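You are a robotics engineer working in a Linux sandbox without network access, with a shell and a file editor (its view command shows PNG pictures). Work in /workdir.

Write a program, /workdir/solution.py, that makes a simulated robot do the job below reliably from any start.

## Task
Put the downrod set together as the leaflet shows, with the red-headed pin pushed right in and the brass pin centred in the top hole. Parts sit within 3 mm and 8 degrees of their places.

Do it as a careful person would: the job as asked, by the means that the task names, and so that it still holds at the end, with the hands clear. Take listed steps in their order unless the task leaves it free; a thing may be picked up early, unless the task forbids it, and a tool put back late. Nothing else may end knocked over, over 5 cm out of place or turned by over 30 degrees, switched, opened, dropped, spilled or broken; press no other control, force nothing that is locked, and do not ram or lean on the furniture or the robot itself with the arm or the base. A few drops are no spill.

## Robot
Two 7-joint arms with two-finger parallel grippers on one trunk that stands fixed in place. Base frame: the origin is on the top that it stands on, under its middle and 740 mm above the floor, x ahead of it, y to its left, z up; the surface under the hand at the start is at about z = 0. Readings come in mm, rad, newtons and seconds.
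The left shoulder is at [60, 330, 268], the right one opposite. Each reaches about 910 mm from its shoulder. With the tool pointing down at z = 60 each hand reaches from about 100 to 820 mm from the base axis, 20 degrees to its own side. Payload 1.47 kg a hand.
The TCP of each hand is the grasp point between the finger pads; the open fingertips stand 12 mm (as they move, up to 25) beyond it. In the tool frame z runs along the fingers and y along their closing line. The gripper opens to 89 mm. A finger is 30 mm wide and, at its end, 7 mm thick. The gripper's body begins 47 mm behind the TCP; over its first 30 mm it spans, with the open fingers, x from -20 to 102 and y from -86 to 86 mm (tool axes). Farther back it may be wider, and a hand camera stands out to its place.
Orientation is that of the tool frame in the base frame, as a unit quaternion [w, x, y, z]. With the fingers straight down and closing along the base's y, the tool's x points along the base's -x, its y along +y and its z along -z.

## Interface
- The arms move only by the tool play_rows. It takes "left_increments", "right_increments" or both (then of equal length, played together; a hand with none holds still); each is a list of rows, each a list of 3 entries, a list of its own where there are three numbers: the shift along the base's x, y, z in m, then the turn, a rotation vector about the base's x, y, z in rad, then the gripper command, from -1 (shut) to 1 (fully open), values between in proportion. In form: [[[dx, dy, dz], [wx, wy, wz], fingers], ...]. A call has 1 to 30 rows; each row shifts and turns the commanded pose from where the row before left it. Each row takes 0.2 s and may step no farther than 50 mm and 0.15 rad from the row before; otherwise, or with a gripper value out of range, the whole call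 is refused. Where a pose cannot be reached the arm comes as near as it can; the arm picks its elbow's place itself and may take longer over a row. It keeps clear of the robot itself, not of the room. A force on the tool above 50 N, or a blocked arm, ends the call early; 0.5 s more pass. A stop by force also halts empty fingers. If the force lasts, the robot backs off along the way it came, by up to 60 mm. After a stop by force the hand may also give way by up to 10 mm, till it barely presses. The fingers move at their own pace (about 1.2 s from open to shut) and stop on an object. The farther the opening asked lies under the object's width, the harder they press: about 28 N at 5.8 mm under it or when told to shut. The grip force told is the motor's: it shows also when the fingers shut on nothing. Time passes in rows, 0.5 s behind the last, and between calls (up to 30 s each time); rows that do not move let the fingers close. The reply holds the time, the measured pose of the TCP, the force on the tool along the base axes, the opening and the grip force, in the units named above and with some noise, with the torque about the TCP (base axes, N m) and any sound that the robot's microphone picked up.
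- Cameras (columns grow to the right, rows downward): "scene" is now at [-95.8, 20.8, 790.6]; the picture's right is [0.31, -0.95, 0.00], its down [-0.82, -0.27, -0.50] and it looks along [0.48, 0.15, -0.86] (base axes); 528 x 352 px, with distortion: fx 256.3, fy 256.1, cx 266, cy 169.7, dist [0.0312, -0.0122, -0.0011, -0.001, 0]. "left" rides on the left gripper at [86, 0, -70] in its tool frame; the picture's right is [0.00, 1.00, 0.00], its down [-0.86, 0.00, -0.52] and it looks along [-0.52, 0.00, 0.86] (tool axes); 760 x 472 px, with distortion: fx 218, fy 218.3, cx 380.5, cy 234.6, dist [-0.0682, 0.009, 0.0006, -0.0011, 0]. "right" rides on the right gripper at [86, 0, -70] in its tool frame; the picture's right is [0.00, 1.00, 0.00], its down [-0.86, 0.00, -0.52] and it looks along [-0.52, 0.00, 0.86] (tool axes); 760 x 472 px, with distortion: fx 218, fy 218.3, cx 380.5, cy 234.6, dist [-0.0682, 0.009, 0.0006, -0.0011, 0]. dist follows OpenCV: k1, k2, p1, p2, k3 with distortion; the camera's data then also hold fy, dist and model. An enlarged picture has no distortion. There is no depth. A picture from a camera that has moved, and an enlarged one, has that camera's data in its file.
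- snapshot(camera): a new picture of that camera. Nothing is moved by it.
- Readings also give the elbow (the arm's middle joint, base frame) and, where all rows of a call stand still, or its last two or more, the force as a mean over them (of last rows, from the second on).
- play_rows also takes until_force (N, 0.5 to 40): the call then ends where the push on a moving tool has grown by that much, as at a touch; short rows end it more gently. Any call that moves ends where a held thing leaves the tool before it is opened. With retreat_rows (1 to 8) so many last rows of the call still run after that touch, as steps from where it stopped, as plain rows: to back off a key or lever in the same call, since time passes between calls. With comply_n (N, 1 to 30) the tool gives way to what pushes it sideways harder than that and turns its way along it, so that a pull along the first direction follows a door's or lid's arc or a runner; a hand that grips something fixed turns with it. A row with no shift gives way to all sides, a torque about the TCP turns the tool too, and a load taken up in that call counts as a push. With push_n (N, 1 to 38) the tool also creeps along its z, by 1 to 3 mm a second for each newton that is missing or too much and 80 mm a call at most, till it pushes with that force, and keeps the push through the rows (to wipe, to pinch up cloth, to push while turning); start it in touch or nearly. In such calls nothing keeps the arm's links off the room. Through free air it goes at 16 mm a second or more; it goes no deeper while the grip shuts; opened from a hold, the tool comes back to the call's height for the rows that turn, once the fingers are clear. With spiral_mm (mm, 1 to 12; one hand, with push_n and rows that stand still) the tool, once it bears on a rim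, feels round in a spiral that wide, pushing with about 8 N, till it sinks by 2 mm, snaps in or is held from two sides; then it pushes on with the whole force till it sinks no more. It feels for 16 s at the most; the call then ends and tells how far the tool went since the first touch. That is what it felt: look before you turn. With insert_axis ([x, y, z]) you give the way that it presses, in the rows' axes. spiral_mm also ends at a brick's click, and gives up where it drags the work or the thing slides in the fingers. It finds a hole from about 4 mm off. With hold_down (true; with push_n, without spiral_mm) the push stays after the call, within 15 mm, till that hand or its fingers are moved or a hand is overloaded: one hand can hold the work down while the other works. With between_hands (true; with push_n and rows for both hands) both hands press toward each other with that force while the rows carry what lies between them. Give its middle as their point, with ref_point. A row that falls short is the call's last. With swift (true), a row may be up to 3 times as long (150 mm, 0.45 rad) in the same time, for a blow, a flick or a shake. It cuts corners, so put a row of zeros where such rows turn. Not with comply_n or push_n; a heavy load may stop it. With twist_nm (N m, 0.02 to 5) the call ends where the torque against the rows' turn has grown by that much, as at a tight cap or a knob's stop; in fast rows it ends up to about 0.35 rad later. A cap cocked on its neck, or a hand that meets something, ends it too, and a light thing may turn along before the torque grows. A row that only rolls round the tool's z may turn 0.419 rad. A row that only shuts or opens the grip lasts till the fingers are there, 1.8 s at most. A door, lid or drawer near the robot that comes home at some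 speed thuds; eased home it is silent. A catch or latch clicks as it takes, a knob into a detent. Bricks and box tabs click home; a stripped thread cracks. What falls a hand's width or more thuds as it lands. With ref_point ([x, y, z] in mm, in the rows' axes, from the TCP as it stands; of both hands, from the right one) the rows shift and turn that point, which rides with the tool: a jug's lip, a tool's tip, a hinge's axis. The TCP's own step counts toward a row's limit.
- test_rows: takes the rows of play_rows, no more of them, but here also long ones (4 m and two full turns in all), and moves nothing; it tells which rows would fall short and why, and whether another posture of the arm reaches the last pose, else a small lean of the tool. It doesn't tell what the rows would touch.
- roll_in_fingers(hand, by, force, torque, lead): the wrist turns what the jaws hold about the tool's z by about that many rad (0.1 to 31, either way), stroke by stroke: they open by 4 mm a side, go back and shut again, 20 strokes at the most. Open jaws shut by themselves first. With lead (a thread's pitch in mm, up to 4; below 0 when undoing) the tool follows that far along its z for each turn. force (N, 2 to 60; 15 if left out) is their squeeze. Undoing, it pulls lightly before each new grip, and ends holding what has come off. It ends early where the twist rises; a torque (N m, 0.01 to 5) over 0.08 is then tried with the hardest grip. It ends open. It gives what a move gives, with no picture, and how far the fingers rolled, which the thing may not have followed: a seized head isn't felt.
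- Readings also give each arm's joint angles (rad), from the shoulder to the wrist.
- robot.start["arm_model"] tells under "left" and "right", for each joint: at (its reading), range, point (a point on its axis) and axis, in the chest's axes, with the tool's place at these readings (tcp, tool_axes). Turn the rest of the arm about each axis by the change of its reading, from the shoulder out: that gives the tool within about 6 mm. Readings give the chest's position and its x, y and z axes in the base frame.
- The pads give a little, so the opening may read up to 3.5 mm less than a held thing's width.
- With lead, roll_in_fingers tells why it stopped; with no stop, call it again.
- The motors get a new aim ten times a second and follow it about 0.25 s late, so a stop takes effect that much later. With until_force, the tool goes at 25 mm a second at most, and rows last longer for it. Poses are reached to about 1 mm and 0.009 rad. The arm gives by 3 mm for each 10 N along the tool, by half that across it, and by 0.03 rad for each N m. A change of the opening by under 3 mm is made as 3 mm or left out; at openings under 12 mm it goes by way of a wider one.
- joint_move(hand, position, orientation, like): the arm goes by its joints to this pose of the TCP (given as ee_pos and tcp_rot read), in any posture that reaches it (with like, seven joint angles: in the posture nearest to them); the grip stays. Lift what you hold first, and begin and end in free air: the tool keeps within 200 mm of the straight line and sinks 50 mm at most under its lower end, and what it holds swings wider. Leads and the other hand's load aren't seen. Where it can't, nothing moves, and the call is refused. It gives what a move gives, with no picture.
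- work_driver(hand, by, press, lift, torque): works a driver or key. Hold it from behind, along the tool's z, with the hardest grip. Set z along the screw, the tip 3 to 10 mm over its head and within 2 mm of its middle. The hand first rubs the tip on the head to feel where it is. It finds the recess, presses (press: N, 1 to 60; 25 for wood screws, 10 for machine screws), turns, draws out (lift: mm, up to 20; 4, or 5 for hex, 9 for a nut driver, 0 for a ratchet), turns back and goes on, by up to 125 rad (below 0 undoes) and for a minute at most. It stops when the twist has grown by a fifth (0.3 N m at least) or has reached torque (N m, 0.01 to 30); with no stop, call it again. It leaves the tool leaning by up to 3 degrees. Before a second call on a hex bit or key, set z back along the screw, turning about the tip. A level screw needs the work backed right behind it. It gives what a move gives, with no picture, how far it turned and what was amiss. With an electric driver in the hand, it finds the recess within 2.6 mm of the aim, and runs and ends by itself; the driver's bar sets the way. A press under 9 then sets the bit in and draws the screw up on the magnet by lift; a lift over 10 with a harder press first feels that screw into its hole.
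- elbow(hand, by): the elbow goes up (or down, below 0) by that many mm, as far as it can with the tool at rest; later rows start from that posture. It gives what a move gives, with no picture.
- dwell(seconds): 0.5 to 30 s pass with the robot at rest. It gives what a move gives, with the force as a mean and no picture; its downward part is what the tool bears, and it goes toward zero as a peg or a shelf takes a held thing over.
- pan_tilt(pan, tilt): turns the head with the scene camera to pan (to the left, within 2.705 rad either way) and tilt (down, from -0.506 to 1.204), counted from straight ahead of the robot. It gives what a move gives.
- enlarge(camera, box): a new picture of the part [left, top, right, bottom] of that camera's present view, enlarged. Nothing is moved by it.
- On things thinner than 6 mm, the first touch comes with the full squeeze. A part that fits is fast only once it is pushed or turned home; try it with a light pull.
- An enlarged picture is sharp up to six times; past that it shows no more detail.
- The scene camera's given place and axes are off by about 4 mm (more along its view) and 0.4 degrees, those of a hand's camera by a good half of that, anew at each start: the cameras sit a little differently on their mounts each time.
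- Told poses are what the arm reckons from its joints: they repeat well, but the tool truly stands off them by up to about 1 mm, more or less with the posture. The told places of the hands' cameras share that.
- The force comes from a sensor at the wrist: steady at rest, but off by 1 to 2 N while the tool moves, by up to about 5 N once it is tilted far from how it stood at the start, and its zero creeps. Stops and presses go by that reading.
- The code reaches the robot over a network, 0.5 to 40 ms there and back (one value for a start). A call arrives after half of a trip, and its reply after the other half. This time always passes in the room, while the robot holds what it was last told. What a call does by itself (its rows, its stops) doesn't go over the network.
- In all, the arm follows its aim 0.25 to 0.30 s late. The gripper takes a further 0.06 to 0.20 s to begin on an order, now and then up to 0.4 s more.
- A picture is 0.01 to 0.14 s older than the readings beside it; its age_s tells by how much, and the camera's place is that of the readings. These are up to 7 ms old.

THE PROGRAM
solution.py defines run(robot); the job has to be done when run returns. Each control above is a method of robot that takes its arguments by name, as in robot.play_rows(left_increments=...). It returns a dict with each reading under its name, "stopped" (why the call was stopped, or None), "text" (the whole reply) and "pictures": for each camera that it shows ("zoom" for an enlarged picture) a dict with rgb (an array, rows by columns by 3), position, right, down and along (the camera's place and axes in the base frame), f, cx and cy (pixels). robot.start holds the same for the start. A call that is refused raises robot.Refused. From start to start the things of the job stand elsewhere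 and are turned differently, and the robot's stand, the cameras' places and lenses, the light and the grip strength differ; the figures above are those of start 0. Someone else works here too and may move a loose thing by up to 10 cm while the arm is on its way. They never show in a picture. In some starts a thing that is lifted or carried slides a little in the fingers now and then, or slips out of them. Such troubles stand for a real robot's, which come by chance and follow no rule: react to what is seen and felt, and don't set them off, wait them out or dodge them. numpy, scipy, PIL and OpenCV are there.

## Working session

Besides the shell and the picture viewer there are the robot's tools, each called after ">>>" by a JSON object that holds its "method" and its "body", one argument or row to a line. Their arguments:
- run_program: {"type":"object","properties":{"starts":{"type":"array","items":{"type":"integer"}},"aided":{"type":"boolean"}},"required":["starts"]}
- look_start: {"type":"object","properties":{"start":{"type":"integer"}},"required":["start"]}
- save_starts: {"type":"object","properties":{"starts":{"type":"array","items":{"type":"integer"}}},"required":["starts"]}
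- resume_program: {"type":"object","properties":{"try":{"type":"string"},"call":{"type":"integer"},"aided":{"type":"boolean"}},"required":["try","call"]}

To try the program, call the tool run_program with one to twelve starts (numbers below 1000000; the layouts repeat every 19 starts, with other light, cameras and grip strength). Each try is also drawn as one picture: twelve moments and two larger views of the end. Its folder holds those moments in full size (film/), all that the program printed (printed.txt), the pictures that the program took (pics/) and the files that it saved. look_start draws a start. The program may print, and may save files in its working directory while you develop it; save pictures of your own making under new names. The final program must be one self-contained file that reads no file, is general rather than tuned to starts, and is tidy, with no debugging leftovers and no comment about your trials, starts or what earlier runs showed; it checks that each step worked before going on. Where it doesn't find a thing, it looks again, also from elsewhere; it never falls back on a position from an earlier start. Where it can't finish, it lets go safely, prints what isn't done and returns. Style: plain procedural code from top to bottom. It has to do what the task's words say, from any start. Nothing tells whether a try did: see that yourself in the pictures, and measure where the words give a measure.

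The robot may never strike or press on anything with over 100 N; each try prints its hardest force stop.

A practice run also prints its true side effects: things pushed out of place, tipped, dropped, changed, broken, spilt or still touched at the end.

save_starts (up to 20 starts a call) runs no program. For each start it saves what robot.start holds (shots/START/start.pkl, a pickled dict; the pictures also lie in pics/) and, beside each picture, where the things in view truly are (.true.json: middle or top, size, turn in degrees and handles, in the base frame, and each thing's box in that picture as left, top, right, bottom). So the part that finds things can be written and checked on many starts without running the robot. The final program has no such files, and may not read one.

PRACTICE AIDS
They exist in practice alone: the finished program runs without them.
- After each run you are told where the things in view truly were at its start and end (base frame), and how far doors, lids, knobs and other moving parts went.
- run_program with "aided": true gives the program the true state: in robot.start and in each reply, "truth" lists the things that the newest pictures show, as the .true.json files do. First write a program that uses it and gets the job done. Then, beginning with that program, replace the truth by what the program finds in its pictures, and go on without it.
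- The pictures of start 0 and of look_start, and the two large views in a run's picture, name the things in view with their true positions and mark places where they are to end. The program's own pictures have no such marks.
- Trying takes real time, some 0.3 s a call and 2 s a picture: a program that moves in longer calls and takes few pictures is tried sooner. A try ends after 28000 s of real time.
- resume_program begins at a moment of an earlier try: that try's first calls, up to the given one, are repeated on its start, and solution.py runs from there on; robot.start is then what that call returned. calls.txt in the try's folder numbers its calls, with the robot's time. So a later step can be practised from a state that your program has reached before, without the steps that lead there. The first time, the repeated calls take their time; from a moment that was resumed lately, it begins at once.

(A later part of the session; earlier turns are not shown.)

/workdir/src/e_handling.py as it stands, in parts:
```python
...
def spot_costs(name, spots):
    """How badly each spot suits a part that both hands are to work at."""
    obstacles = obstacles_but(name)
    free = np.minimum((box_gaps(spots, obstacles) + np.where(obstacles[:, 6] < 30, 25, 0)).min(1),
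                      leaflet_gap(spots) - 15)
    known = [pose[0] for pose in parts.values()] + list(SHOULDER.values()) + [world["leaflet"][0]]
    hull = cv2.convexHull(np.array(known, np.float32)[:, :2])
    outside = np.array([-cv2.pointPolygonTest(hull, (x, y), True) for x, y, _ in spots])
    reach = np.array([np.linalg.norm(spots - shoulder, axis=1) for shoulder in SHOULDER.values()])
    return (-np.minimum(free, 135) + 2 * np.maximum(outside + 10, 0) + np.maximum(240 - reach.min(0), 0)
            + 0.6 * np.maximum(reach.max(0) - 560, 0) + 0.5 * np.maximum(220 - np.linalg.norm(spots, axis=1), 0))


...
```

```bash
cd /workdir && cat src/f_steps.py; cat dev/debug.py dev/build.sh dev/show.py
```

```text
# ---------------------------------------------------------------- the steps of the leaflet

def begin(robot):
    """Draws both arms in, finds the leaflet and then the parts."""
    for store in (now, aim, jaws, cameras, held, parked, parts, fitted, measured, world, way_out):
        store.clear()
    now.update(robot.start)
    for hand in SIDE:
        aim[hand], jaws[hand] = pose_of(hand), 20.0
        cameras[hand] = dict(lens=plain_view(robot.start["pictures"][hand]), known=False,
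                             tilt=np.zeros(3), shift=np.zeros(3), mount=np.zeros(6))
    for hand, side in SIDE.items():
        origin, axes = aim[hand]
        unwind = turn(-UP * side * now[hand + "_joint angles"][6] / 3)
        move(robot, hand, (flat(origin) + 360 * UP, unwind @ axes))
        azimuth = bearing(origin - SHOULDER[hand])
        drawn_in = SHOULDER[hand] + 220 * heading(azimuth) + 360 * UP, tool_axes(azimuth + 1.4 * side)
        play(robot, hand, swing(hand, aim[hand], drawn_in))
    sightings = []
    for pan in (0.0, 0.45, -0.45):
        robot.pan_tilt(pan=pan, tilt=0.9)
        picture = robot.enlarge(camera="scene", box=[66, 30, 462, 294])["pictures"]["zoom"]
        sightings.append(find_leaflet(plain_view(picture)))
        world["leaflet"], score = max(sightings, key=lambda sighting: sighting[1])
        if score > 0.6:
            break
    if score < 0.45:
        del world["leaflet"]
        raise Setback("cannot find the leaflet")
    for hand in SIDE:
        park(robot, hand)


def set_coupling(robot):
    """Stands the coupling where both hands have room to work, and checks the cameras on it."""
    search(robot, [*TITLES, "rest"])
    for _ in range(3):
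        put_down(robot, fetch(robot, "coupling"))
        spot = parts["coupling"][0]
        for hand in hands_for(spot):
            if not cameras[hand]["known"] and (not world.get("checked") or needed(hand)):
                calibrate(robot, hand)
                world["checked"] = True
        if abs(parts["coupling"][1][0, 0]) > 0.5:
            measured.add("coupling")
            return
    raise Setback("the coupling's cross hole does not point where the hands can get at it")


def needed(hand):
    return True


def fit_rod(robot):
    """Stands the rod in the socket with its lower hole in line with the socket's."""
    hand = fetch(robot, "rod")

    def poses(socket):
        """The tool's poses with the rod's foot on the socket's floor, for either way round."""
        rod = compose(aim[hand], held[hand][1])[1]
        angle = bearing(socket[1][:, 0]) - bearing(rod[:, 0])
        foot = flat(socket[0]) + SOCKET_FLOOR * UP
        return [tool_for(hand, turn(UP * (angle + half)) @ aim[hand][1], foot, UP) for half in (0, np.pi)]

    lift = UP * (SOCKET_TOP - SOCKET_FLOOR)
    for _ in range(3):
        search(robot, ["coupling"])
        if not any(go(robot, hand, shifted(seat, lift + 14 * UP), then=[seat])
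                   for seat in sorted(poses(parts["coupling"]), key=lambda pose: strain(hand, pose))):
            raise Setback("the rod cannot be brought over the coupling")
        measure_load(robot, hand)
        view = look(robot, hand, parts["coupling"][0] + 35 * UP, 48)
        socket, score = fit("coupling", [view], parts["coupling"], [4, 4, 0.3, 0, 0, 0.05], 8)
        if score > 0.62 * USUAL_SCORE["coupling"]:
            break
        forget("coupling")
    else:
        raise Setback("the coupling is not where it was left")
    parts["coupling"] = socket
    measure_load(robot, hand, view)
    seat = min(poses(socket), key=lambda pose: np.linalg.norm(turn_between(pose[1], aim[hand][1])))
    way_out[hand] = shifted(seat, lift + 14 * UP)
    lower(robot, hand, seat, lift[2], 0.5)
    let_go(robot, hand, 20)
    del way_out[hand]
    move(robot, hand, shifted(aim[hand], 60 * UP))
    parts["rod"] = flat(socket[0]) + SOCKET_FLOOR * UP, socket[1]
    fitted.extend(["coupling", "rod"])
    try:
        measure_set(robot, hand, 0.0)
        view = look(robot, hand, parts["coupling"][0] + 15 * UP, 44)
        parts["coupling"], _ = fit("coupling", [view], parts["coupling"], [2, 2, 0.3, 0, 0, 0.05], 4)
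        askew = wrap(2 * (bearing(parts["rod"][1][:, 0]) - bearing(parts["coupling"][1][:, 0]))) / 2
        if abs(askew) > 0.07 or abs(parts["rod"][0][2] - SOCKET_FLOOR) > 1.5:
            raise Setback(f"the rod's holes are {np.degrees(askew):.0f} degrees off, or it is not down")
    except Setback:
        fitted.clear()
        raise


def lower(robot, hand, seat, entry, short):
    """Lowers the load straight to short mm over the seat; it enters its mate entry mm over it."""
    for aside in [(0, 0), (0, 0), (1.2, 0), (-1.2, 0), (0, 1.2), (0, -1.2)]:
        line = shifted(seat, np.append(aside, 0))
        move(robot, hand, shifted(line, UP * (entry + 5)))
        if feel(robot, hand, shifted(line, UP * (entry - 8)), force=4, step=1.5):
            feel(robot, hand, shifted(seat, UP * short), force=5)
            require_load(hand)
            if aim[hand][0][2] < seat[0][2] + short + 3:
                return
        move(robot, hand, shifted(aim[hand], UP * (seat[0][2] + entry + 5 - aim[hand][0][2])), step=10)
    raise Setback(f"the {TITLES[held[hand][0]]} would not go down")


def rod_top():
    return parts["rod"][0] + ROD_LENGTH * UP


def refit_rod(view, twist):
    """Measures the rod's upper end; the parts on the rod go with it."""
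    before = parts["rod"]
    pose, score = fit("rod", [view], before, [4, 4, 0.5, 0.008, 0.008, twist], 10, pivot=ROD_LENGTH)
    if score < 0.55 * USUAL_SCORE["rod"]:
        raise Setback("the rod is not where it was left")
    after = pose[0] + ROD_LENGTH * (pose[1][:, 2] - UP), turn(UP * bearing(pose[1][:, 0]))
    for name in fitted:
        parts[name] = shifted(parts[name], flat(after[0] - before[0]))
    parts["rod"] = after


def measure_set(robot, hand, facing):
    """Looks down on the set with an empty hand, its camera turned by facing from the line of the holes."""
    yaw = bearing(parts["rod"][1][:, 0]) + facing
    options = [(rod_top() + 48 * UP, tool_axes(yaw + more)) for more in (0, np.pi, 0.4, -0.4, np.pi + 0.4, np.pi - 0.4)]
    options[:2] = sorted(options[:2], key=lambda pose: strain(hand, pose))
    jaws[hand] = max(jaws[hand], 50.0)
    if not any(go(robot, hand, pose) for pose in options):
        raise Setback("the hand cannot get over the set")
    refit_rod(look(robot, hand, rod_top() - 15 * UP, 34), 0 if facing else 0.08)


def thread(robot, name):
    """Slides a part down the rod as far as the hand can follow, and checks that it comes to its seat."""
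    hand = fetch(robot, name)
    radius, holes = SHAPES[name]["radius"], bearing(parts["rod"][1][:, 0])

    def beside(yaw):
        axes = turn(UP * (yaw - yaw_of(aim[hand][1]))) @ aim[hand][1]
        return tool_for(hand, axes, rod_top() + 25 * UP - (radius + 5) * heading(yaw), UP)

    def seated(axes):
        return tool_for(hand, axes, flat(rod_top()) + SEATS[name] * UP, UP)

    def gap_over(seat):
        """How far over its seat the part has to be let go, lest the hand meet the rod."""
        points, rod = hand_points(now[hand + "_grip_width"] + 12), np.array(boxes_of("rod", parts["rod"]))
        return max([0.7] + [z + 2 for z in range(0, 90, 2) if clearance([shifted(seat, UP * z)], points, rod) < 4])

    def cost(yaw):
        seat = seated(beside(yaw)[1])
        return (strain(hand, seat) + 3 * abs(np.sin(yaw - holes))
                - clearance([shifted(seat, UP * gap_over(seat))], hand_points(60), obstacles_but(*fitted)))

    if not any(go(robot, hand, beside(yaw), then=[shifted(seated(beside(yaw)[1]), 40 * UP)])
               for yaw in sorted(holes + np.arange(12) * np.pi / 6, key=cost)):
        raise Setback(f"the {TITLES[name]} cannot be brought over the rod")
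    refit_rod(look(robot, hand, rod_top() - 15 * UP, 34), 0.02)
    measure_load(robot, hand)
    seat, entry = seated(aim[hand][1]), rod_top()[2] - SEATS[name]
    way_out[hand] = shifted(seat, UP * (entry + 25))
    move(robot, hand, way_out[hand])
    lower(robot, hand, seat, entry - dict(cover=32).get(name, 0), gap_over(seat))
    let_go(robot, hand)
    parts[name] = flat(rod_top()) + SEATS[name] * UP, LEVEL
    fitted.append(name)
    del way_out[hand]
    move(robot, hand, (flat(aim[hand][0]) + UP * (rod_top()[2] + 48), aim[hand][1]))


def check_seat(robot, name):
    hand = hands_for(rod_top())[0]
    measure_set(robot, hand, 0.0)
    view = sighting(robot, hand, name, 12)
    pose, score = fit(name, [view], parts[name], [1, 1, 5, 0.03, 0.03, 0], 8)
    if score < 0.45 * USUAL_SCORE[name] or abs(pose[0][2] - SEATS[name]) > 2.5 or pose[1][2, 2] < np.cos(0.1):
        raise Setback(f"the {TITLES[name]} is not down on its seat")


def cross_hole_of(name):
    """The middle and the direction of a pin's hole, the radius of its wall, and where the pin's tip belongs."""
    if name == "red":
        origin, axes = parts["coupling"]
        return flat(origin) + SOCKET_HOLE * UP, axes[:, 0], SOCKET_RADIUS, RED_SHAFT - SOCKET_RADIUS
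    origin, axes = parts["rod"]
    return origin + ROD_HOLE * UP, axes[:, 0], ROD_RADIUS, SHAPES[name]["height"] / 2


def refit_hole(robot, hand, name, way):
    """Looks at a pin's hole and the held pin together; returns how far the hole has moved along the way."""
    before, _, wall, _ = cross_hole_of(name)
    view = look(robot, hand, before - (wall + 8) * way, 46 if name == "red" else 38)
    if name == "red":
        pose, score = fit("coupling", [view], parts["coupling"], [4, 4, 0.3, 0, 0, 0.05], 8)
        if score < 0.55 * USUAL_SCORE["coupling"]:
            raise Setback("the coupling is not where it was left")
        parts["rod"] = compose(pose, relative(parts["coupling"], parts["rod"]))
        parts["coupling"] = pose
    else:
        refit_rod(view, 0)
    return view, (cross_hole_of(name)[0] - before) @ way


def fit_pin(robot, name):
    """Slides a pin through its hole. The set stands loose, so a miss shows as the set giving way."""
    hand = fetch(robot, name)

    def tool_at(depth, sign, roll, rise=0.0):
        middle, axis, _, _ = cross_hole_of(name)
        way = sign * axis
        return tool_for(hand, tool_axes(bearing(way), 0, roll), middle + depth * way + rise * UP, -way)

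    def cost(option):
        poses = [tool_at(depth, *option) for depth in (-wall - 20, -wall, 0, home)]
        points = hand_points(now[hand + "_grip_width"] + 10)
        room = clearance(poses, points, obstacles_but(*fitted))
        if min(room - 2, clearance(poses, points, obstacles_but()) - 0.2) < 0:
            return np.inf
        inward = poses[0][1][:, 2] @ unit(flat(poses[0][0] - SHOULDER[hand]))
        return strain(hand, poses[0]) - min(room, 20) + 10 * abs(option[1]) + 10 * max(inward, 0)

    _, _, wall, home = cross_hole_of(name)
    options = list(itertools.product((1, -1), (0.6, -0.6, 0.8, -0.8) if name == "red" else (0.0, 0.3, -0.3)))
    for option in sorted(options, key=cost):
        if cost(option) < np.inf and go(robot, hand, tool_at(-wall - 20, *option), then=[tool_at(home, *option)]):
            break
    else:
        put_down(robot, hand)
        make_room(robot, name, parts["coupling"][0])
        raise Setback(f"there was no room to bring the {TITLES[name]} to its hole")
    way_out[hand] = aim[hand]
    way = option[0] * cross_hole_of(name)[1]
    measure_load(robot, hand, refit_hole(robot, hand, name, way)[0])
    for rise in (0.0, -0.9, 0.9):
        move(robot, hand, tool_at(-wall - 6, *option, rise), step=10)
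        measure_load(robot, hand, refit_hole(robot, hand, name, way)[0])
        start, inside, end = [tool_at(depth, *option, rise) for depth in (-wall - 4, -wall + 7, home)]
        move(robot, hand, start, step=5)
        move(robot, hand, inside, step=1.5)
        if refit_hole(robot, hand, name, way)[1] < 2.5:
            end = shifted(end, way * (way @ (tool_at(home, *option)[0] - end[0]) + (0.8 if name == "red" else 0)))
            feel(robot, hand, end, force=8, step=1.5)
            if refit_hole(robot, hand, name, way)[1] < 5:
                break
        move(robot, hand, shifted(start, -6 * way), step=3)
        refit_hole(robot, hand, name, way)
    else:
        raise Setback(f"the {TITLES[name]} would not go through its hole")
    require_load(hand)
    let_go(robot, hand, 10)
    fitted.append(name)
    del way_out[hand]
    move(robot, hand, shifted(aim[hand], -22 * way), step=8)


def pin_offset(robot, hand, name):
    """How far a pin that is in its hole has yet to go towards its tip."""
    measure_set(robot, hand, np.pi / 2)
    middle, axis, _, home = cross_hole_of(name)
    view = look(robot, hand, middle, 44 if name == "red" else 32)
    if name == "red":
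        parts["coupling"], _ = fit("coupling", [view], parts["coupling"], [3, 3, 0.3, 0, 0, 0.05], 5)
        view["screens"]["coupling"] = parts["coupling"]
        middle, axis, _, home = cross_hole_of(name)
    way = -axis * np.sign(axis @ parts[name][1][:, 2])
    tries = [fit(name, [view], (middle + (home - short) * way, axes_along(-way)), [0.3, 0.3, 2, 0.01, 0.02, 0], 1,
                 frame=axes_along(-way), pivot=home) for short in (-6, -3, 0, 3, 6, 9, 12)]
    parts[name], score = max(tries, key=lambda result: result[1])
    if score < 0.55 * USUAL_SCORE[name]:
        fitted.remove(name)
        forget(name)
        raise Setback(f"the {TITLES[name]} is not in its hole")
    return home - (parts[name][0] - middle) @ way, way


def check_pin(robot, name):
    """Measures how deep a pin is in, and pushes it with the shut fingers until it is right."""
    hand = hands_for(rod_top())[0]
    for _ in range(4):
        short, way = pin_offset(robot, hand, name)
        if short < 1.0 if name == "red" else abs(short) < 1.2:
            return
        middle, _, _, home = cross_hole_of(name)
        way = way * np.sign(short)
        end = middle - way * (SHAPES[name]["height"] - home - (0.8 if name == "red" else 0))
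        jaws[hand] = 0.0
        tools = [tool_axes(bearing(way) + half, 0, roll) for half in (0, np.pi)
                 for roll in ((0.6, -0.6) if name == "red" else (0,))]
        for axes in tools:
            goal = end - 16 * way - axes @ [0, 3.5, fingertip(0) - 6], axes
            if go(robot, hand, shifted(goal, -way * (abs(short) + 8)), then=[goal]):
                way_out[hand] = aim[hand]
                feel(robot, hand, goal, force=6, step=1.5)
                move(robot, hand, way_out.pop(hand), step=8)
                break
    raise Setback(f"the {TITLES[name]} is still {abs(short):.1f} mm from its place")


def recover(robot, again):
    """Backs off after a setback. What is still held is put down unless the step goes on with it."""
    for hand in SIDE:
        if hand in way_out:
            move(robot, hand, way_out.pop(hand), step=10)
        if hand in held and now[hand + "_grip_width"] < 1.5:
            name = held.pop(hand)[0]
            search(robot, [name], [aim[hand][0]])
        if hand in held and not again:
            put_down(robot, hand)


def step(robot, name):
    if name == "coupling":
        set_coupling(robot)
    elif name == "rod":
        fit_rod(robot)
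    elif name in PINS:
        if name not in fitted:
            fit_pin(robot, name)
        check_pin(robot, name)
    else:
        if name not in fitted:
            thread(robot, name)
        check_seat(robot, name)


def run(robot):
    to_do = list(TITLES)
    try:
        begin(robot)
        failures = 0
        while to_do and failures < 6:
            try:
                if failures:
                    recover(robot, again=failures % 2)
                step(robot, to_do[0])
                to_do, failures = to_do[1:], 0
            except Setback as setback:
                print(f"{TITLES[to_do[0]]}: {setback}")
                failures += 1
        recover(robot, again=False)
        for hand in SIDE:
            park(robot, hand)
    except Setback as setback:
        print(setback)
    print("Not done: " + ", ".join(TITLES[name] for name in to_do) if to_do else "The downrod set is together.")

# ---- development hooks
import pickle as _pk, sys as _sys, traceback as _tb, time as _time
_LOG=[]; _TXT=[]
np.set_printoptions(precision=2,suppress=True,linewidth=200)
def _say(*a): _TXT.append(f"{now.get('time_s',0):6.1f} "+' '.join(str(x) for x in a))
def _caller(k=2):
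    f=_sys._getframe(k); n=[]
    while f and len(n)<2:
        if not f.f_code.co_name.startswith(('<','_')): n.append(f.f_code.co_name)
        f=f.f_back
    return '<'.join(n)
_hv=hand_view
def hand_view(hand,picture):
    v=_hv(hand,picture)
    if '_log' not in picture:
        picture['_log']=dict(tag=_caller(3),h=hand,jpg=cv2.imencode('.jpg',picture['rgb'],[1,96])[1],draw={},i=len(_LOG)); _LOG.append(picture['_log'])
    picture['_log']['view']={k:x for k,x in v.items() if k!='rgb'}; v['log']=picture['_log']; return v
_fit=fit
def fit(name,views,pose,spread,reach,frame=LEVEL,pivot=0.0):
    p,s=_fit(name,views,pose,spread,reach,frame,pivot); c=_caller()
    if not c.startswith('find_'):
        _say('  fit',name,c,'#',[v['log']['i'] for v in views],f'{s:.2f}','at',p[0],'d',frame.T@(p[0]-pose[0]),'rot',np.degrees(frame.T@turn_between(pose[1],p[1])),f'yaw {np.degrees(bearing(p[1][:,0])):.1f}')
        for v in views:
            v['log'].setdefault('fits',[]).append((name,pose,p,s))
            old=v['log']['draw'].get(name)
            if old is None or not c.startswith('pin_offset') or s>old[1]:
                v['log']['draw'][name]=(traced(name,v,p,*outline(SHAPES[name],(v['eye']-p[0])@p[1]))[1],s)
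    return p,s
_play=play
def play(robot,hand,path,**o):
    try: return _play(robot,hand,path,**o)
    finally: _say(hand[0],_caller(),len(path),pose_of(hand)[0],f'yaw {np.degrees(yaw_of(pose_of(hand)[1])):.0f} lean {np.degrees(np.arccos(min(1,-pose_of(hand)[1][2,2]))):.0f}','F',now[hand+'_force'],'w',now[hand+'_grip_width'],'q',np.round(now[hand+'_joint angles'],1),(now['stopped'] or '')[:90],now['text'][now['text'].find('sound'):][:60] if 'sound' in now['text'] else '')
_reach=reachable
def reachable(robot,hand,path):
    ok=_reach(robot,hand,path)
    if not ok: _say('  unreachable',hand,path[-1][0],f'yaw {np.degrees(yaw_of(path[-1][1])):.0f} lean {np.degrees(np.arccos(min(1,-path[-1][1][2,2]))):.0f}')
    return ok
_scan=scan
def scan(robot,hand):
    old=dict(parts); _scan(robot,hand); _say('  scan #',len(_LOG)-1,{n:middle_of(n,p)[:2].round().tolist() for n,p in parts.items() if old.get(n) is not p},'rest' in world and (world['rest'][0][:2],round(np.degrees(bearing(world['rest'][1][:,0])))))
_cal=calibrate
def calibrate(robot,hand):
    _cal(robot,hand); _say('  cal',hand,cameras[hand]['mount']*[1,1,1,1e3,1e3,1e3],parts['coupling'][0],np.degrees(bearing(parts['coupling'][1][:,0])))
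_take=take
def take(robot,hand,name,grasp):
    _say('  take',name,{k:round(float(grasp[k]),1) for k in('cost','room','direct')}); _take(robot,hand,name,grasp)
_step=step
def step(robot,name):
    _say('== STEP',name)
    try: _step(robot,name)
    except Setback as e: _say('!! SETBACK',e); raise
_run=run
def run(robot):
    try: _run(robot)
    finally:
        _pk.dump(_LOG,open('log.pkl','wb')); open('log.txt','w').write('\n'.join(_TXT)+'\n')
#!/bin/bash
cd /workdir; cat src/[a-f]_*.py > solution.py; [ "$1" = final ] || cat dev/debug.py >> solution.py; python3 -m py_compile solution.py && wc -l solution.py
import sys,pickle,glob,cv2,numpy as np
sys.path.insert(0,'/workdir/dev')
from rect import tile
# show.py cols scale run:idx,idx ...
cols,sc=int(sys.argv[1]),float(sys.argv[2]); ims=[]
for a in sys.argv[3:]:
    run,idx=a.split(':'); d=sorted(glob.glob(f'/workdir/runs/*{run}'))[-1]; L=pickle.load(open(d+'/log.pkl','rb'))
    for a in idx.split(','):
        for i in ([int(a)] if a.lstrip('-').isdigit() else [i for i,e in enumerate(L) if a in e['tag']]):
            e=L[i]; im=(255*(cv2.imdecode(e['jpg'],1)[...,::-1]/255.)**0.75).astype(np.uint8).copy()
            for uv,s in e['draw'].values():
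                for u,v in uv: cv2.circle(im,(int(round(u)),int(round(v))),1 if sc<0.8 else 0,(0,255,0),-1)
            im=cv2.resize(im[::-1,::-1],None,fx=sc,fy=sc,interpolation=cv2.INTER_AREA); cv2.putText(im,f"{run[-7:]} #{i} {e['tag'][:28]} {e['h'][0]}",(3,14),0,0.45,(0,255,255),1); ims.append(im)
cv2.imwrite('/workdir/pics/m1.png',tile(ims,cols))
```

```bash
cd /workdir && python3 - <<'E'
import re
p='src/e_handling.py'; s=open(p).read()
s=s.replace("hull = cv2.convexHull(np.array(known, np.float32)[:, :2])","hull = cv2.convexHull(np.array(known)[:, :2].astype(np.float32))")
s=s.replace("(x, y), True)","(float(x), float(y)), True)")
open(p,'w').write(s)
E
dev/build.sh; cat runs/016*/log.txt | cut -c1-220
```

```text
1610 solution.py
   2.6 l move<begin 8 [431.1 461.8 360.4] yaw 127 lean 0 F [0.0, 0.0, -0.1] w 20.0 q [-0.4 -0.3  0.   1.9  0.   1.5  1.9]  
   4.5 l begin<run 5 [266.5 403.8 359.8] yaw 100 lean 0 F [0.1, 0.1, -0.1] w 20.0 q [-0.3 -0.9 -0.   2.3 -0.   1.7  1.4]  
   6.7 r move<begin 6 [385.3  71.5 359.3] yaw 137 lean 0 F [0.1, 0.1, 0.0] w 19.6 q [ 0.8  0.1  0.1  1.5 -0.   1.5 -1.5]  
  12.3 r begin<run 23 [ 198.9 -158.1  359.6] yaw -29 lean 0 F [-0.1, 0.1, 0.0] w 19.6 q [ 0.4 -0.9  0.2  2.3  0.2  1.7  1.1]  
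  18.6 l park<begin 14 [231.6 576.1 340.4] yaw 170 lean 0 F [0.1, 0.0, -0.1] w 20.0 q [-0.7 -0.6 -0.2  2.3 -0.1  1.5  2.1]  
  24.2 r park<begin 23 [ 232.  -575.4  341. ] yaw -170 lean 0 F [0.0, 0.2, 0.0] w 19.6 q [-0.6 -0.6 -0.3  2.3 -0.1  1.5  2.2]  
  24.2 == STEP coupling
  30.6 l go<search 27 [349.7   0.  379.3] yaw 0 lean 0 F [0.0, 0.2, -0.3] w 20.0 q [ 0.3 -0.1  0.5  1.7  0.1  1.5  0.8]  
  30.6   scan # 0 {'coupling': [406.0, 219.0], 'cup': [408.0, -83.0], 'ring': [299.0, 313.0], 'cover': [204.0, 427.0], 'ball': [189.0, 142.0], 'red': [426.0, 69.0], 'brass': [300.0, 56.0]} (array([289.23,  24.9 ]), 0)
  35.1 l go<search 13 [349.9 280.  379.4] yaw 0 lean 0 F [0.0, 0.0, -0.1] w 20.0 q [ 0.1 -0.6  0.   2.1  0.   1.6  0.1]  
  35.1   scan # 1 {'coupling': [407.0, 221.0], 'ring': [298.0, 315.0], 'cover': [204.0, 429.0], 'ball': [188.0, 143.0], 'red': [425.0, 70.0], 'brass': [300.0, 56.0], 'rod': [368.0, 405.0]} (array([289.23,  24.9 ]), 0)
  39.7 l go<approach 10 [421.7 279.  190.7] yaw -15 lean 0 F [0.0, 0.0, -0.1] w 51.2 q [ 0.1 -0.3  0.   2.5  0.   1.  -0.1]  
  39.7   scan # 2 {'coupling': [407.0, 222.0], 'red': [426.0, 73.0], 'brass': [299.0, 55.0]} (array([289.23,  24.9 ]), 0)
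  42.1 l go<pick 3 [406.4 220.6  90.6] yaw -15 lean 0 F [0.0, 0.1, -0.1] w 51.2 q [ 0.2 -0.1  0.1  2.6  0.   0.6  0. ]  
  42.1   fit coupling measure<pick # [3] 0.53 at [406.23 221.87  -2.76] d [-0.9  -0.28 -2.76] rot [0. 0. 0.] yaw 0.0
  42.1   fit coupling measure<pick # [3] 0.64 at [406.17 221.88  -2.83] d [-0.07  0.01 -0.07] rot [0.   0.   0.62] yaw 8.6
  42.1   take coupling {'cost': 0.0, 'room': 30.0, 'direct': 1.0}
  43.6 l move<take 1 [406.6 221.9  87.3] yaw -15 lean 0 F [-0.1, 0.0, 0.0] w 51.2 q [ 0.2 -0.1  0.1  2.6  0.   0.6  0. ]  
  46.8 l feel<take 11 [406.3 222.2  37.2] yaw -15 lean 0 F [0.0, 0.1, -0.2] w 51.2 q [ 0.2  0.1  0.1  2.6 -0.   0.5  0.1]  
  48.7 l grip<take 2 [406.4 222.2  37.3] yaw -15 lean 0 F [-0.4, -0.1, 0.8] w 31.6 q [ 0.2  0.1  0.1  2.6 -0.   0.5  0.1]  
  50.5 l move<take 4 [406.5 221.9  82.5] yaw -15 lean 0 F [-0.1, 0.1, -2.5] w 31.6 q [ 0.2 -0.1  0.1  2.6  0.   0.6  0. ]  
```

>>> {"method": "run_program", "body": {
  "starts": [0]
}}

```text
start 0: the program ran to its end; ended at 1766 s after 780 calls; force stops 0; side effects: none; picture: runs/017_start0/film.png
truly, at the start (base frame, mm): motor coupling middle [408.0, 221.0, 18.0], turned -171.0 degrees; short downrod middle [370.0, 405.0, 73.0], turned -60.0 degrees; red-headed pin middle [428.0, 70.0, 5.0], turned -121.0 degrees; coupling cover middle [204.0, 430.0, 23.0], turned 135.0 degrees; trim ring middle [300.0, 315.0, 6.0], turned 62.0 degrees; ceiling cup middle [410.0, -83.0, 23.0], turned -43.0 degrees; hanger ball middle [190.0, 142.0, 15.0], turned -90.0 degrees; brass pin middle [302.0, 55.0, 6.0], turned -131.0 degrees; downrod leaflet middle [613.0, 196.0, 133.0], turned -93.0 degrees
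truly, at the end (base frame, mm): motor coupling middle [206.0, -111.0, 18.0], turned -179.0 degrees; short downrod middle [206.0, -110.0, 78.0], turned -178.0 degrees; red-headed pin middle [212.0, -110.0, 22.0], turned 1.0 degrees; coupling cover middle [207.0, -111.0, 29.0], turned -73.0 degrees; trim ring middle [207.0, -111.0, 58.0], turned 77.0 degrees; ceiling cup middle [207.0, -110.0, 86.0], turned -72.0 degrees; hanger ball middle [211.0, 92.0, 21.0], turned -79.0 degrees; brass pin middle [302.0, 55.0, 6.0], turned -131.0 degrees
rod: stopped in row 12 (left hand): the held thing left the tool; the commanded pose is now the measured one
red-headed pin: stopped in row 10 (left hand): the held thing left the tool; the commanded pose is now the measured one
hanger ball: stopped in row 7 (right hand): the held thing left the tool; the commanded pose is now the measured one
hanger ball: cannot find the hanger ball
hanger ball: cannot find the hanger ball
hanger ball: cannot find the hanger ball
hanger ball: cannot find the hanger ball
hanger ball: cannot find the hanger ball
Not done: hanger ball, brass pin
```

```bash
cd /workdir; wc -l runs/017*/log.txt; cut -c1-200 runs/017*/log.txt | sed -n 22,140p | sed 's/ q \[[^]]*\]//'
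```

```text
555 runs/017_start0/log.txt
  54.8 l go<put_down 16 [ 209.9 -109.7   79.5] yaw -23 lean 0 F [-0.1, 0.1, -2.4] w 31.6  
  54.8   fit coupling measure_load<put_down # [4] 0.62 at [ 210.07 -108.74   39.43] d [-0.89 -1.56  0.24] rot [ 0.12 -0.29  0.  ] yaw 0.0
  56.0 l move<put_down 1 [ 209.7 -111.3   51.9] yaw -23 lean 0 F [-0.1, 0.0, -2.3] w 31.6  
  58.2 l feel<put_down 6 [ 210.6 -111.3   40.4] yaw -23 lean 0 F [-0.2, 0.1, -2.4] w 31.6  
  60.0 l grip<let_go 2 [ 210.5 -111.3   40.3] yaw -23 lean 0 F [-0.2, 0.1, 0.0] w 41.6  
  61.3 l move<put_down 2 [ 210.2 -111.   100.6] yaw -23 lean 0 F [-0.3, 0.1, -0.1] w 41.6  
  69.5 l park<go 31 [232.  575.1 341.2] yaw 170 lean 0 F [0.0, 0.0, 0.0] w 19.6  
  80.2 r go<calibrate 46 [ 210.7 -109.2  261.3] yaw 141 lean 0 F [-0.1, -0.1, 0.4] w 19.6  
  83.0 r go<calibrate 9 [ 210.5 -109.4   80.7] yaw 142 lean 0 F [-0.1, 0.1, 0.2] w 19.6  
  87.2 r go<calibrate 16 [ 210.6 -109.1  150.6] yaw 56 lean 0 F [-0.4, 0.0, 0.4] w 19.6  
  91.4 r go<calibrate 16 [ 210.7 -108.7   80.6] yaw -30 lean 0 F [-0.1, 0.1, 0.3] w 19.6  
  94.2 r go<calibrate 9 [ 210.4 -109.1  260.1] yaw -30 lean 0 F [-0.1, 0.1, 0.1] w 19.6  
  94.2   cal right [-0.97 -1.04  0.88  0.73  4.62  0.17] [ 212.16 -111.48    0.02] -0.2692389516243619
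 100.5 r park<go 23 [ 232.4 -575.6  339.8] yaw -169 lean 0 F [-0.3, 0.3, 0.1] w 19.6  
 108.2 l go<calibrate 31 [ 212.  -111.9  260.5] yaw 15 lean 0 F [0.0, 0.0, -0.1] w 19.6  
 111.0 l go<calibrate 9 [ 212.3 -111.7   79.8] yaw 15 lean 0 F [-0.1, 0.0, -0.1] w 19.6  
 115.2 l go<calibrate 16 [ 212.3 -112.1  149.3] yaw -71 lean 0 F [-0.2, 0.1, -0.2] w 19.6  
 119.4 l go<calibrate 16 [ 212.1 -111.    80. ] yaw -157 lean 0 F [-0.2, -0.1, 0.0] w 19.6  
 122.2 l go<calibrate 9 [ 212.  -112.   259.6] yaw -157 lean 0 F [-0.2, 0.1, -0.1] w 19.6  
 122.2   cal left [ 2.25  1.91 -2.93  2.96  3.25 -1.24] [ 211.66 -111.68   -0.06] -0.26224172711605565
 122.2 == STEP rod
 129.8 l go<approach 28 [351.9 463.2 300.1] yaw 15 lean 0 F [-0.2, -0.2, -0.1] w 39.6  
 129.8   scan # 15 {'ring': [300.0, 316.0], 'cover': [204.0, 431.0], 'brass': [302.0, 53.0], 'rod': [370.0, 404.0]} (array([290.41,  29.05]), 0)
 132.1 l go<pick 3 [367.7 405.6 200.3] yaw 15 lean 0 F [-0.2, -0.1, -0.2] w 39.6  
 132.1   fit rod measure<pick # [16] 0.71 at [370.02 404.7   -0.12] d [ 0.26  0.42 -0.12] rot [0. 0. 0.] yaw 0.0
 132.1   fit rod measure<pick # [16] 0.75 at [369.99 404.69  -0.16] d [-0.03 -0.01 -0.04] rot [0.   0.   0.21] yaw 120.2
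 135.6 l go<approach 11 [339.9 352.9 300.7] yaw -30 lean 0 F [-0.2, -0.3, -0.3] w 39.6  
 135.6   scan # 17 {'ring': [300.0, 315.0], 'cover': [204.0, 430.0], 'ball': [190.0, 142.0], 'brass': [302.0, 53.0]} (array([290.41,  29.05]), 0)
 137.9 l go<pick 3 [370.1 404.6 200.8] yaw -30 lean 0 F [-0.2, 0.0, -0.2] w 39.6  
 137.9   fit rod measure<pick # [18] 0.78 at [369.89 404.69  -0.25] d [-0.1   0.   -0.25] rot [0. 0. 0.] yaw 120.2
 137.9   fit rod measure<pick # [18] 0.79 at [369.85 404.72  -0.32] d [-0.03  0.02 -0.07] rot [ 0.    0.   -0.61] yaw 119.6
 137.9   take rod {'cost': 0.0, 'room': 30.0, 'direct': 1.0}
 139.3 l move<take 1 [370.3 404.6 199.5] yaw -30 lean 0 F [-0.2, -0.1, -0.2] w 39.6  
 142.9 l feel<take 13 [369.9 404.5 137.7] yaw -30 lean 0 F [-0.2, 0.0, 0.0] w 39.6  
 144.9 l grip<take 2 [369.9 404.5 137.7] yaw -30 lean 0 F [-0.2, 0.0, 0.1] w 20.9  
 146.4 l move<take 3 [370.3 404.1 182.7] yaw -30 lean 0 F [-0.1, 0.1, -1.3] w 20.9  
 149.2 l go<fit_rod 22 [400.6 125.  206.3] yaw -94 lean 0 F [-0.1, 0.1, -0.1] w 0.0 stopped in row 12 (left hand): the held thing left the tool; the commanded po
 149.2 !! SETBACK stopped in row 12 (left hand): the held thing left the tool; the commanded pose is now the measured one
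 153.6 l go<search 17 [400.3 125.3 300. ] yaw -0 lean 0 F [-0.2, 0.0, -0.1] w 0.0  
 153.6   scan # 19 {'cup': [410.0, -82.0], 'ring': [300.0, 316.0], 'cover': [204.0, 431.0], 'red': [428.0, 69.0], 'brass': [301.0, 56.0], 'rod': [419.0, 206.0]} (array([291.66,  26.15]), 0)
 153.6 == STEP rod
 157.8 l go<approach 8 [434.7 263.8 299.7] yaw -15 lean 0 F [0.0, -0.1, 0.0] w 40.0  
 157.8   scan # 20 {'ring': [300.0, 316.0], 'red': [429.0, 70.0], 'brass': [300.0, 52.0], 'rod': [419.0, 205.0]} (array([291.59,  26.64]), 0)
 160.1 l go<pick 3 [419.6 205.6 200.3] yaw -15 lean 0 F [-0.1, -0.1, -0.1] w 40.0  
 160.1   fit rod measure<pick # [21] 0.71 at [419.14 205.44  -0.37] d [-0.09  0.09 -0.37] rot [0. 0. 0.] yaw 0.0
 160.1   fit rod measure<pick # [21] 0.75 at [419.1  205.46  -0.45] d [-0.05  0.01 -0.08] rot [ 0.  0. -0.] yaw 60.0
 163.5 l go<approach 11 [389.4 257.  299.2] yaw 30 lean 0 F [-0.1, 0.0, -0.1] w 40.0  
 163.5   scan # 22 {'cup': [410.0, -82.0], 'ring': [300.0, 315.0], 'cover': [204.0, 431.0], 'red': [428.0, 71.0], 'brass': [300.0, 53.0]} (array([291.59,  26.64]), 0)
 165.9 l go<pick 3 [419.1 205.  199.2] yaw 30 lean 0 F [0.0, 0.0, -0.2] w 40.0  
 165.9   fit rod measure<pick # [23] 0.71 at [419.25 205.05  -0.63] d [ 0.16 -0.4  -0.63] rot [0. 0. 0.] yaw 60.0
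 165.9   fit rod measure<pick # [23] 0.75 at [419.13 204.98  -0.79] d [-0.12 -0.07 -0.17] rot [ 0.    0.   -0.36] yaw 75.6
 165.9   take rod {'cost': 0.0, 'room': 30.0, 'direct': 1.0}
 167.7 l move<take 3 [418.8 205.1 198.7] yaw 46 lean 0 F [-0.1, 0.1, -0.1] w 40.0  
 171.3 l feel<take 13 [419.5 205.4 136.9] yaw 46 lean 0 F [0.1, 0.1, -0.2] w 40.0  
 173.2 l grip<take 2 [419.5 205.4 136.9] yaw 46 lean 0 F [0.1, 0.0, 0.0] w 20.9  
 174.8 l move<take 3 [419.3 205.2 181.6] yaw 46 lean 0 F [0.0, 0.0, -1.3] w 20.9  
 178.8 l go<fit_rod 15 [ 212.3 -111.6  187.6] yaw -30 lean 0 F [0.1, -0.2, -1.2] w 20.9  
 178.8   fit rod measure_load<fit_rod # [24] 0.71 at [ 212.32 -112.1    48.99] d [-0.02 -0.13  1.08] rot [ 0.1   0.66 -0.28] yaw -0.0
 178.8   fit coupling fit_rod<step # [25] 0.66 at [ 211.56 -111.53    0.06] d [-0.09  0.15  0.11] rot [ 0.    0.   -0.02] yaw -0.3
 178.8   fit rod measure_load<fit_rod # [25] 0.79 at [ 212.16 -112.16   49.27] d [-0.11  0.13 -0.28] rot [-0.02 -0.59  0.46] yaw -0.5
 180.2 l move<lower 1 [ 212.4 -110.9  179.3] yaw -30 lean 0 F [0.1, -0.1, -1.0] w 20.9  
 183.0 l feel<lower 9 [ 212.2 -111.2  167.3] yaw -30 lean 0 F [0.1, -0.2, -1.0] w 20.9  
 185.0 l feel<lower 5 [ 212.4 -111.2  144.5] yaw -30 lean 0 F [0.0, 0.0, -1.1] w 20.9  
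 186.7 l grip<let_go 2 [ 212.5 -111.4  144.4] yaw -30 lean 0 F [0.2, 0.0, -0.1] w 41.2  
 188.1 l move<fit_rod 2 [ 212.1 -111.3  204.2] yaw -30 lean 0 F [0.2, -0.1, -0.3] w 41.2  
 191.1 l go<measure_set 8 [ 211.7 -111.6  197.7] yaw -0 lean 0 F [0.0, 0.0, -0.1] w 50.0  
 191.1   fit rod refit_rod<measure_set # [26] 0.78 at [ 210.62 -111.6     4.36] d [-0.94 -0.06 -0.44] rot [0.08 0.42 1.83] yaw 1.5
 191.1   fit coupling fit_rod<step # [27] 0.70 at [ 211.97 -111.44    0.02] d [ 0.28  0.33 -0.04] rot [ 0.    0.   -0.04] yaw -0.3
 191.1 == STEP red
 195.3 l go<approach 13 [361.4  72.6 172.1] yaw 62 lean 0 F [0.2, -0.1, -0.1] w 25.2  
 195.3   scan # 28 {'ball': [188.0, 142.0], 'red': [427.0, 70.0], 'brass': [301.0, 54.0]} (array([290.44,  26.01]), -1)
 197.8 l go<pick 3 [414.4  45.3  71.8] yaw 62 lean 0 F [0.1, 0.1, -0.2] w 25.2  
 197.8   fit red measure<pick # [29, 30] 0.51 at [439.5   90.83   0.7 ] d [1.24 2.1  0.27] rot [ 1.6 -1.7 -0. ] yaw -116.8
 197.8   take red {'cost': 0.0, 'room': 30.0, 'direct': 1.0}
 199.2 l move<take 1 [414.2  44.2  72.2] yaw 61 lean 2 F [0.1, 0.1, -0.2] w 25.2  
 201.9 l feel<take 9 [414.5  44.   27. ] yaw 62 lean 2 F [0.2, 0.0, -0.1] w 25.2  
 203.9 l grip<take 2 [414.5  44.   27. ] yaw 62 lean 2 F [0.2, -0.1, 0.0] w 12.7  
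 205.5 l move<take 3 [414.9  43.9  72.1] yaw 62 lean 2 F [0.0, -0.2, -0.3] w 12.7  
 205.5   unreachable left [ 248.25 -101.1    37.12] yaw 178 lean 35
 207.9 l go<fit_pin 38 [397.2   4.8  96.6] yaw 9 lean 8 F [0.0, -0.1, -0.2] w 0.0 stopped in row 10 (left hand): the held thing left the tool; the commanded pose
 207.9 !! SETBACK stopped in row 10 (left hand): the held thing left the tool; the commanded pose is now the measured one
 210.9 l go<search 10 [396.5   4.8 300. ] yaw 0 lean 0 F [0.4, -0.1, -0.1] w 0.0  
 210.9   scan # 31 {'cup': [416.0, -154.0], 'ring': [300.0, 316.0], 'brass': [301.0, 56.0], 'red': [458.0, 40.0]} (array([291.14,  25.17]), 0)
 210.9 == STEP red
 217.8 l go<approach 23 [399.3  68.8 170.6] yaw -141 lean 0 F [0.2, -0.1, -0.1] w 18.1  
 217.8   scan # 32 {'ring': [300.0, 314.0], 'brass': [302.0, 54.0], 'red': [457.0, 40.0]} (array([290.17,  24.19]), 0)
 220.2 l go<pick 3 [436.9  22.3  70.8] yaw -141 lean 0 F [0.3, -0.1, -0.2] w 18.1  
 220.2   fit red measure<pick # [33, 34] 0.54 at [435.49  26.61   4.16] d [-2.33  0.03 -0.55] rot [-0.63  1.3  -0.  ] yaw 32.1
 220.2   take red {'cost': 35.0, 'room': 30.0, 'direct': 0.0}
 221.7 l move<take 1 [433.6  25.4  71.2] yaw -147 lean 1 F [0.2, -0.1, -0.2] w 18.1  
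 224.4 l feel<take 9 [433.5  25.6  26.4] yaw -147 lean 1 F [0.3, -0.1, -0.1] w 18.1  
 226.4 l grip<take 2 [433.4  25.6  26.4] yaw -147 lean 1 F [0.2, 0.0, -0.1] w 6.0  
 227.9 l move<take 3 [433.5  25.2  71.2] yaw -147 lean 1 F [0.2, -0.1, -0.4] w 6.0  
 233.7 l go<put_down 24 [385.6 180.1  64.1] yaw -0 lean 0 F [0.3, -0.3, -0.4] w 6.0  
 233.7   fit red measure_load<put_down # [35] 0.65 at [382.15 179.62  42.37] d [-0.43  0.18 -0.29] rot [-0.    1.35 -0.12] yaw -178.7
 235.0 l move<put_down 1 [386.7 179.8  35.9] yaw 0 lean 1 F [0.1, -0.2, -0.3] w 6.0  
 237.0 l feel<put_down 5 [386.1 180.   26.1] yaw 0 lean 1 F [0.3, -0.2, -0.3] w 6.0  
 238.8 l grip<let_go 2 [386.1 180.   26.1] yaw 0 lean 1 F [0.3, -0.1, -0.1] w 16.0  
 240.1 l move<put_down 2 [386.7 179.9  86.2] yaw 0 lean 1 F [0.3, -0.2, -0.3] w 16.0  
 242.5 l go<approach 7 [328.9 239.8 174.1] yaw 0 lean 0 F [0.4, -0.1, -0.3] w 24.8  
 242.5   scan # 36 {'ring': [300.0, 315.0], 'brass': [300.0, 52.0], 'red': [358.0, 179.0]} (array([290.86,  26.16]), -1)
 244.9 l go<pick 3 [329.  179.7  74.7] yaw 0 lean 0 F [0.3, 0.0, -0.2] w 24.8  
 244.9   fit red measure<pick # [37, 38] 0.55 at [382.48 180.27   0.82] d [1.11 1.6  0.24] rot [ 1.56 -1.08 -0.  ] yaw -172.4
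 244.9   take red {'cost': 0.0, 'room': 30.0, 'direct': 1.0}
 246.3 l move<take 1 [329.6 174.9  72.5] yaw 6 lean 1 F [0.3, 0.0, -0.2] w 24.8  
 249.2 l feel<take 10 [329.5 174.7  27.7] yaw 6 lean 1 F [0.2, -0.2, -0.4] w 24.8  
 251.2 l grip<take 2 [329.5 174.8  27.6] yaw 6 lean 1 F [0.2, -0.1, -0.4] w 12.7  
 252.8 l move<take 3 [329.9 174.6  72.4] yaw 6 lean 1 F [0.1, -0.2, -0.6] w 12.7  
 260.6 l go<fit_pin 31 [ 304.3 -100.6   37.8] yaw 178 lean 35 F [0.1, 0.0, -0.2] w 12.7  
 260.6   fit coupling refit_hole<fit_pin # [39] 0.71 at [ 212.02 -111.6    -0.04] d [ 0.05 -0.16 -0.06] rot [ 0.    0.   -0.15] yaw -0.5
 260.6   fit red measure_load<fit_pin # [39] 0.56 at [ 247.91 -111.17   21.66] d [ 0.01  0.36 -0.41] rot [-0.    0.01  0.2 ] yaw -90.2
 262.1 l move<fit_pin 2 [ 290.6 -101.4   38. ] yaw 178 lean 35 F [0.2, -0.2, -0.2] w 12.7  
 262.1   fit coupling refit_hole<fit_pin # [40] 0.70 at [ 212.07 -111.7    -0.08] d [ 0.05 -0.1  -0.04] rot [0.   0.   0.02] yaw -0.5
 262.1   fit red measure_load<fit_pin # [40] 0.62 at [ 234.29 -112.26   21.9 ] d [ 0.01 -0.01  0.11] rot [-0.    0.22 -0.01] yaw -90.6
 263.5 l move<fit_pin 1 [ 287.9 -101.7   38. ] yaw 178 lean 35 F [0.1, 0.1, -0.2] w 12.7  
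 266.0 l move<fit_pin 8 [ 277.4 -101.3   37.4] yaw 178 lean 35 F [1.1, -0.1, -1.2] w 12.7  
 266.0   fit coupling refit_hole<fit_pin # [41] 0.65 at [ 207.57 -111.46   -0.13] d [-4.5   0.24 -0.05] rot [0.   0.   0.09] yaw -0.4
 268.3 l move<fit_pin 6 [ 293.6 -101.6   38. ] yaw 178 lean 35 F [0.2, -0.1, -0.2] w 12.7  
 268.3   fit coupling refit_hole<fit_pin # [42] 0.72 at [ 207.62 -111.26   -0.17] d [ 0.04  0.19 -0.04] rot [0.   0.   0.32] yaw -0.0
```

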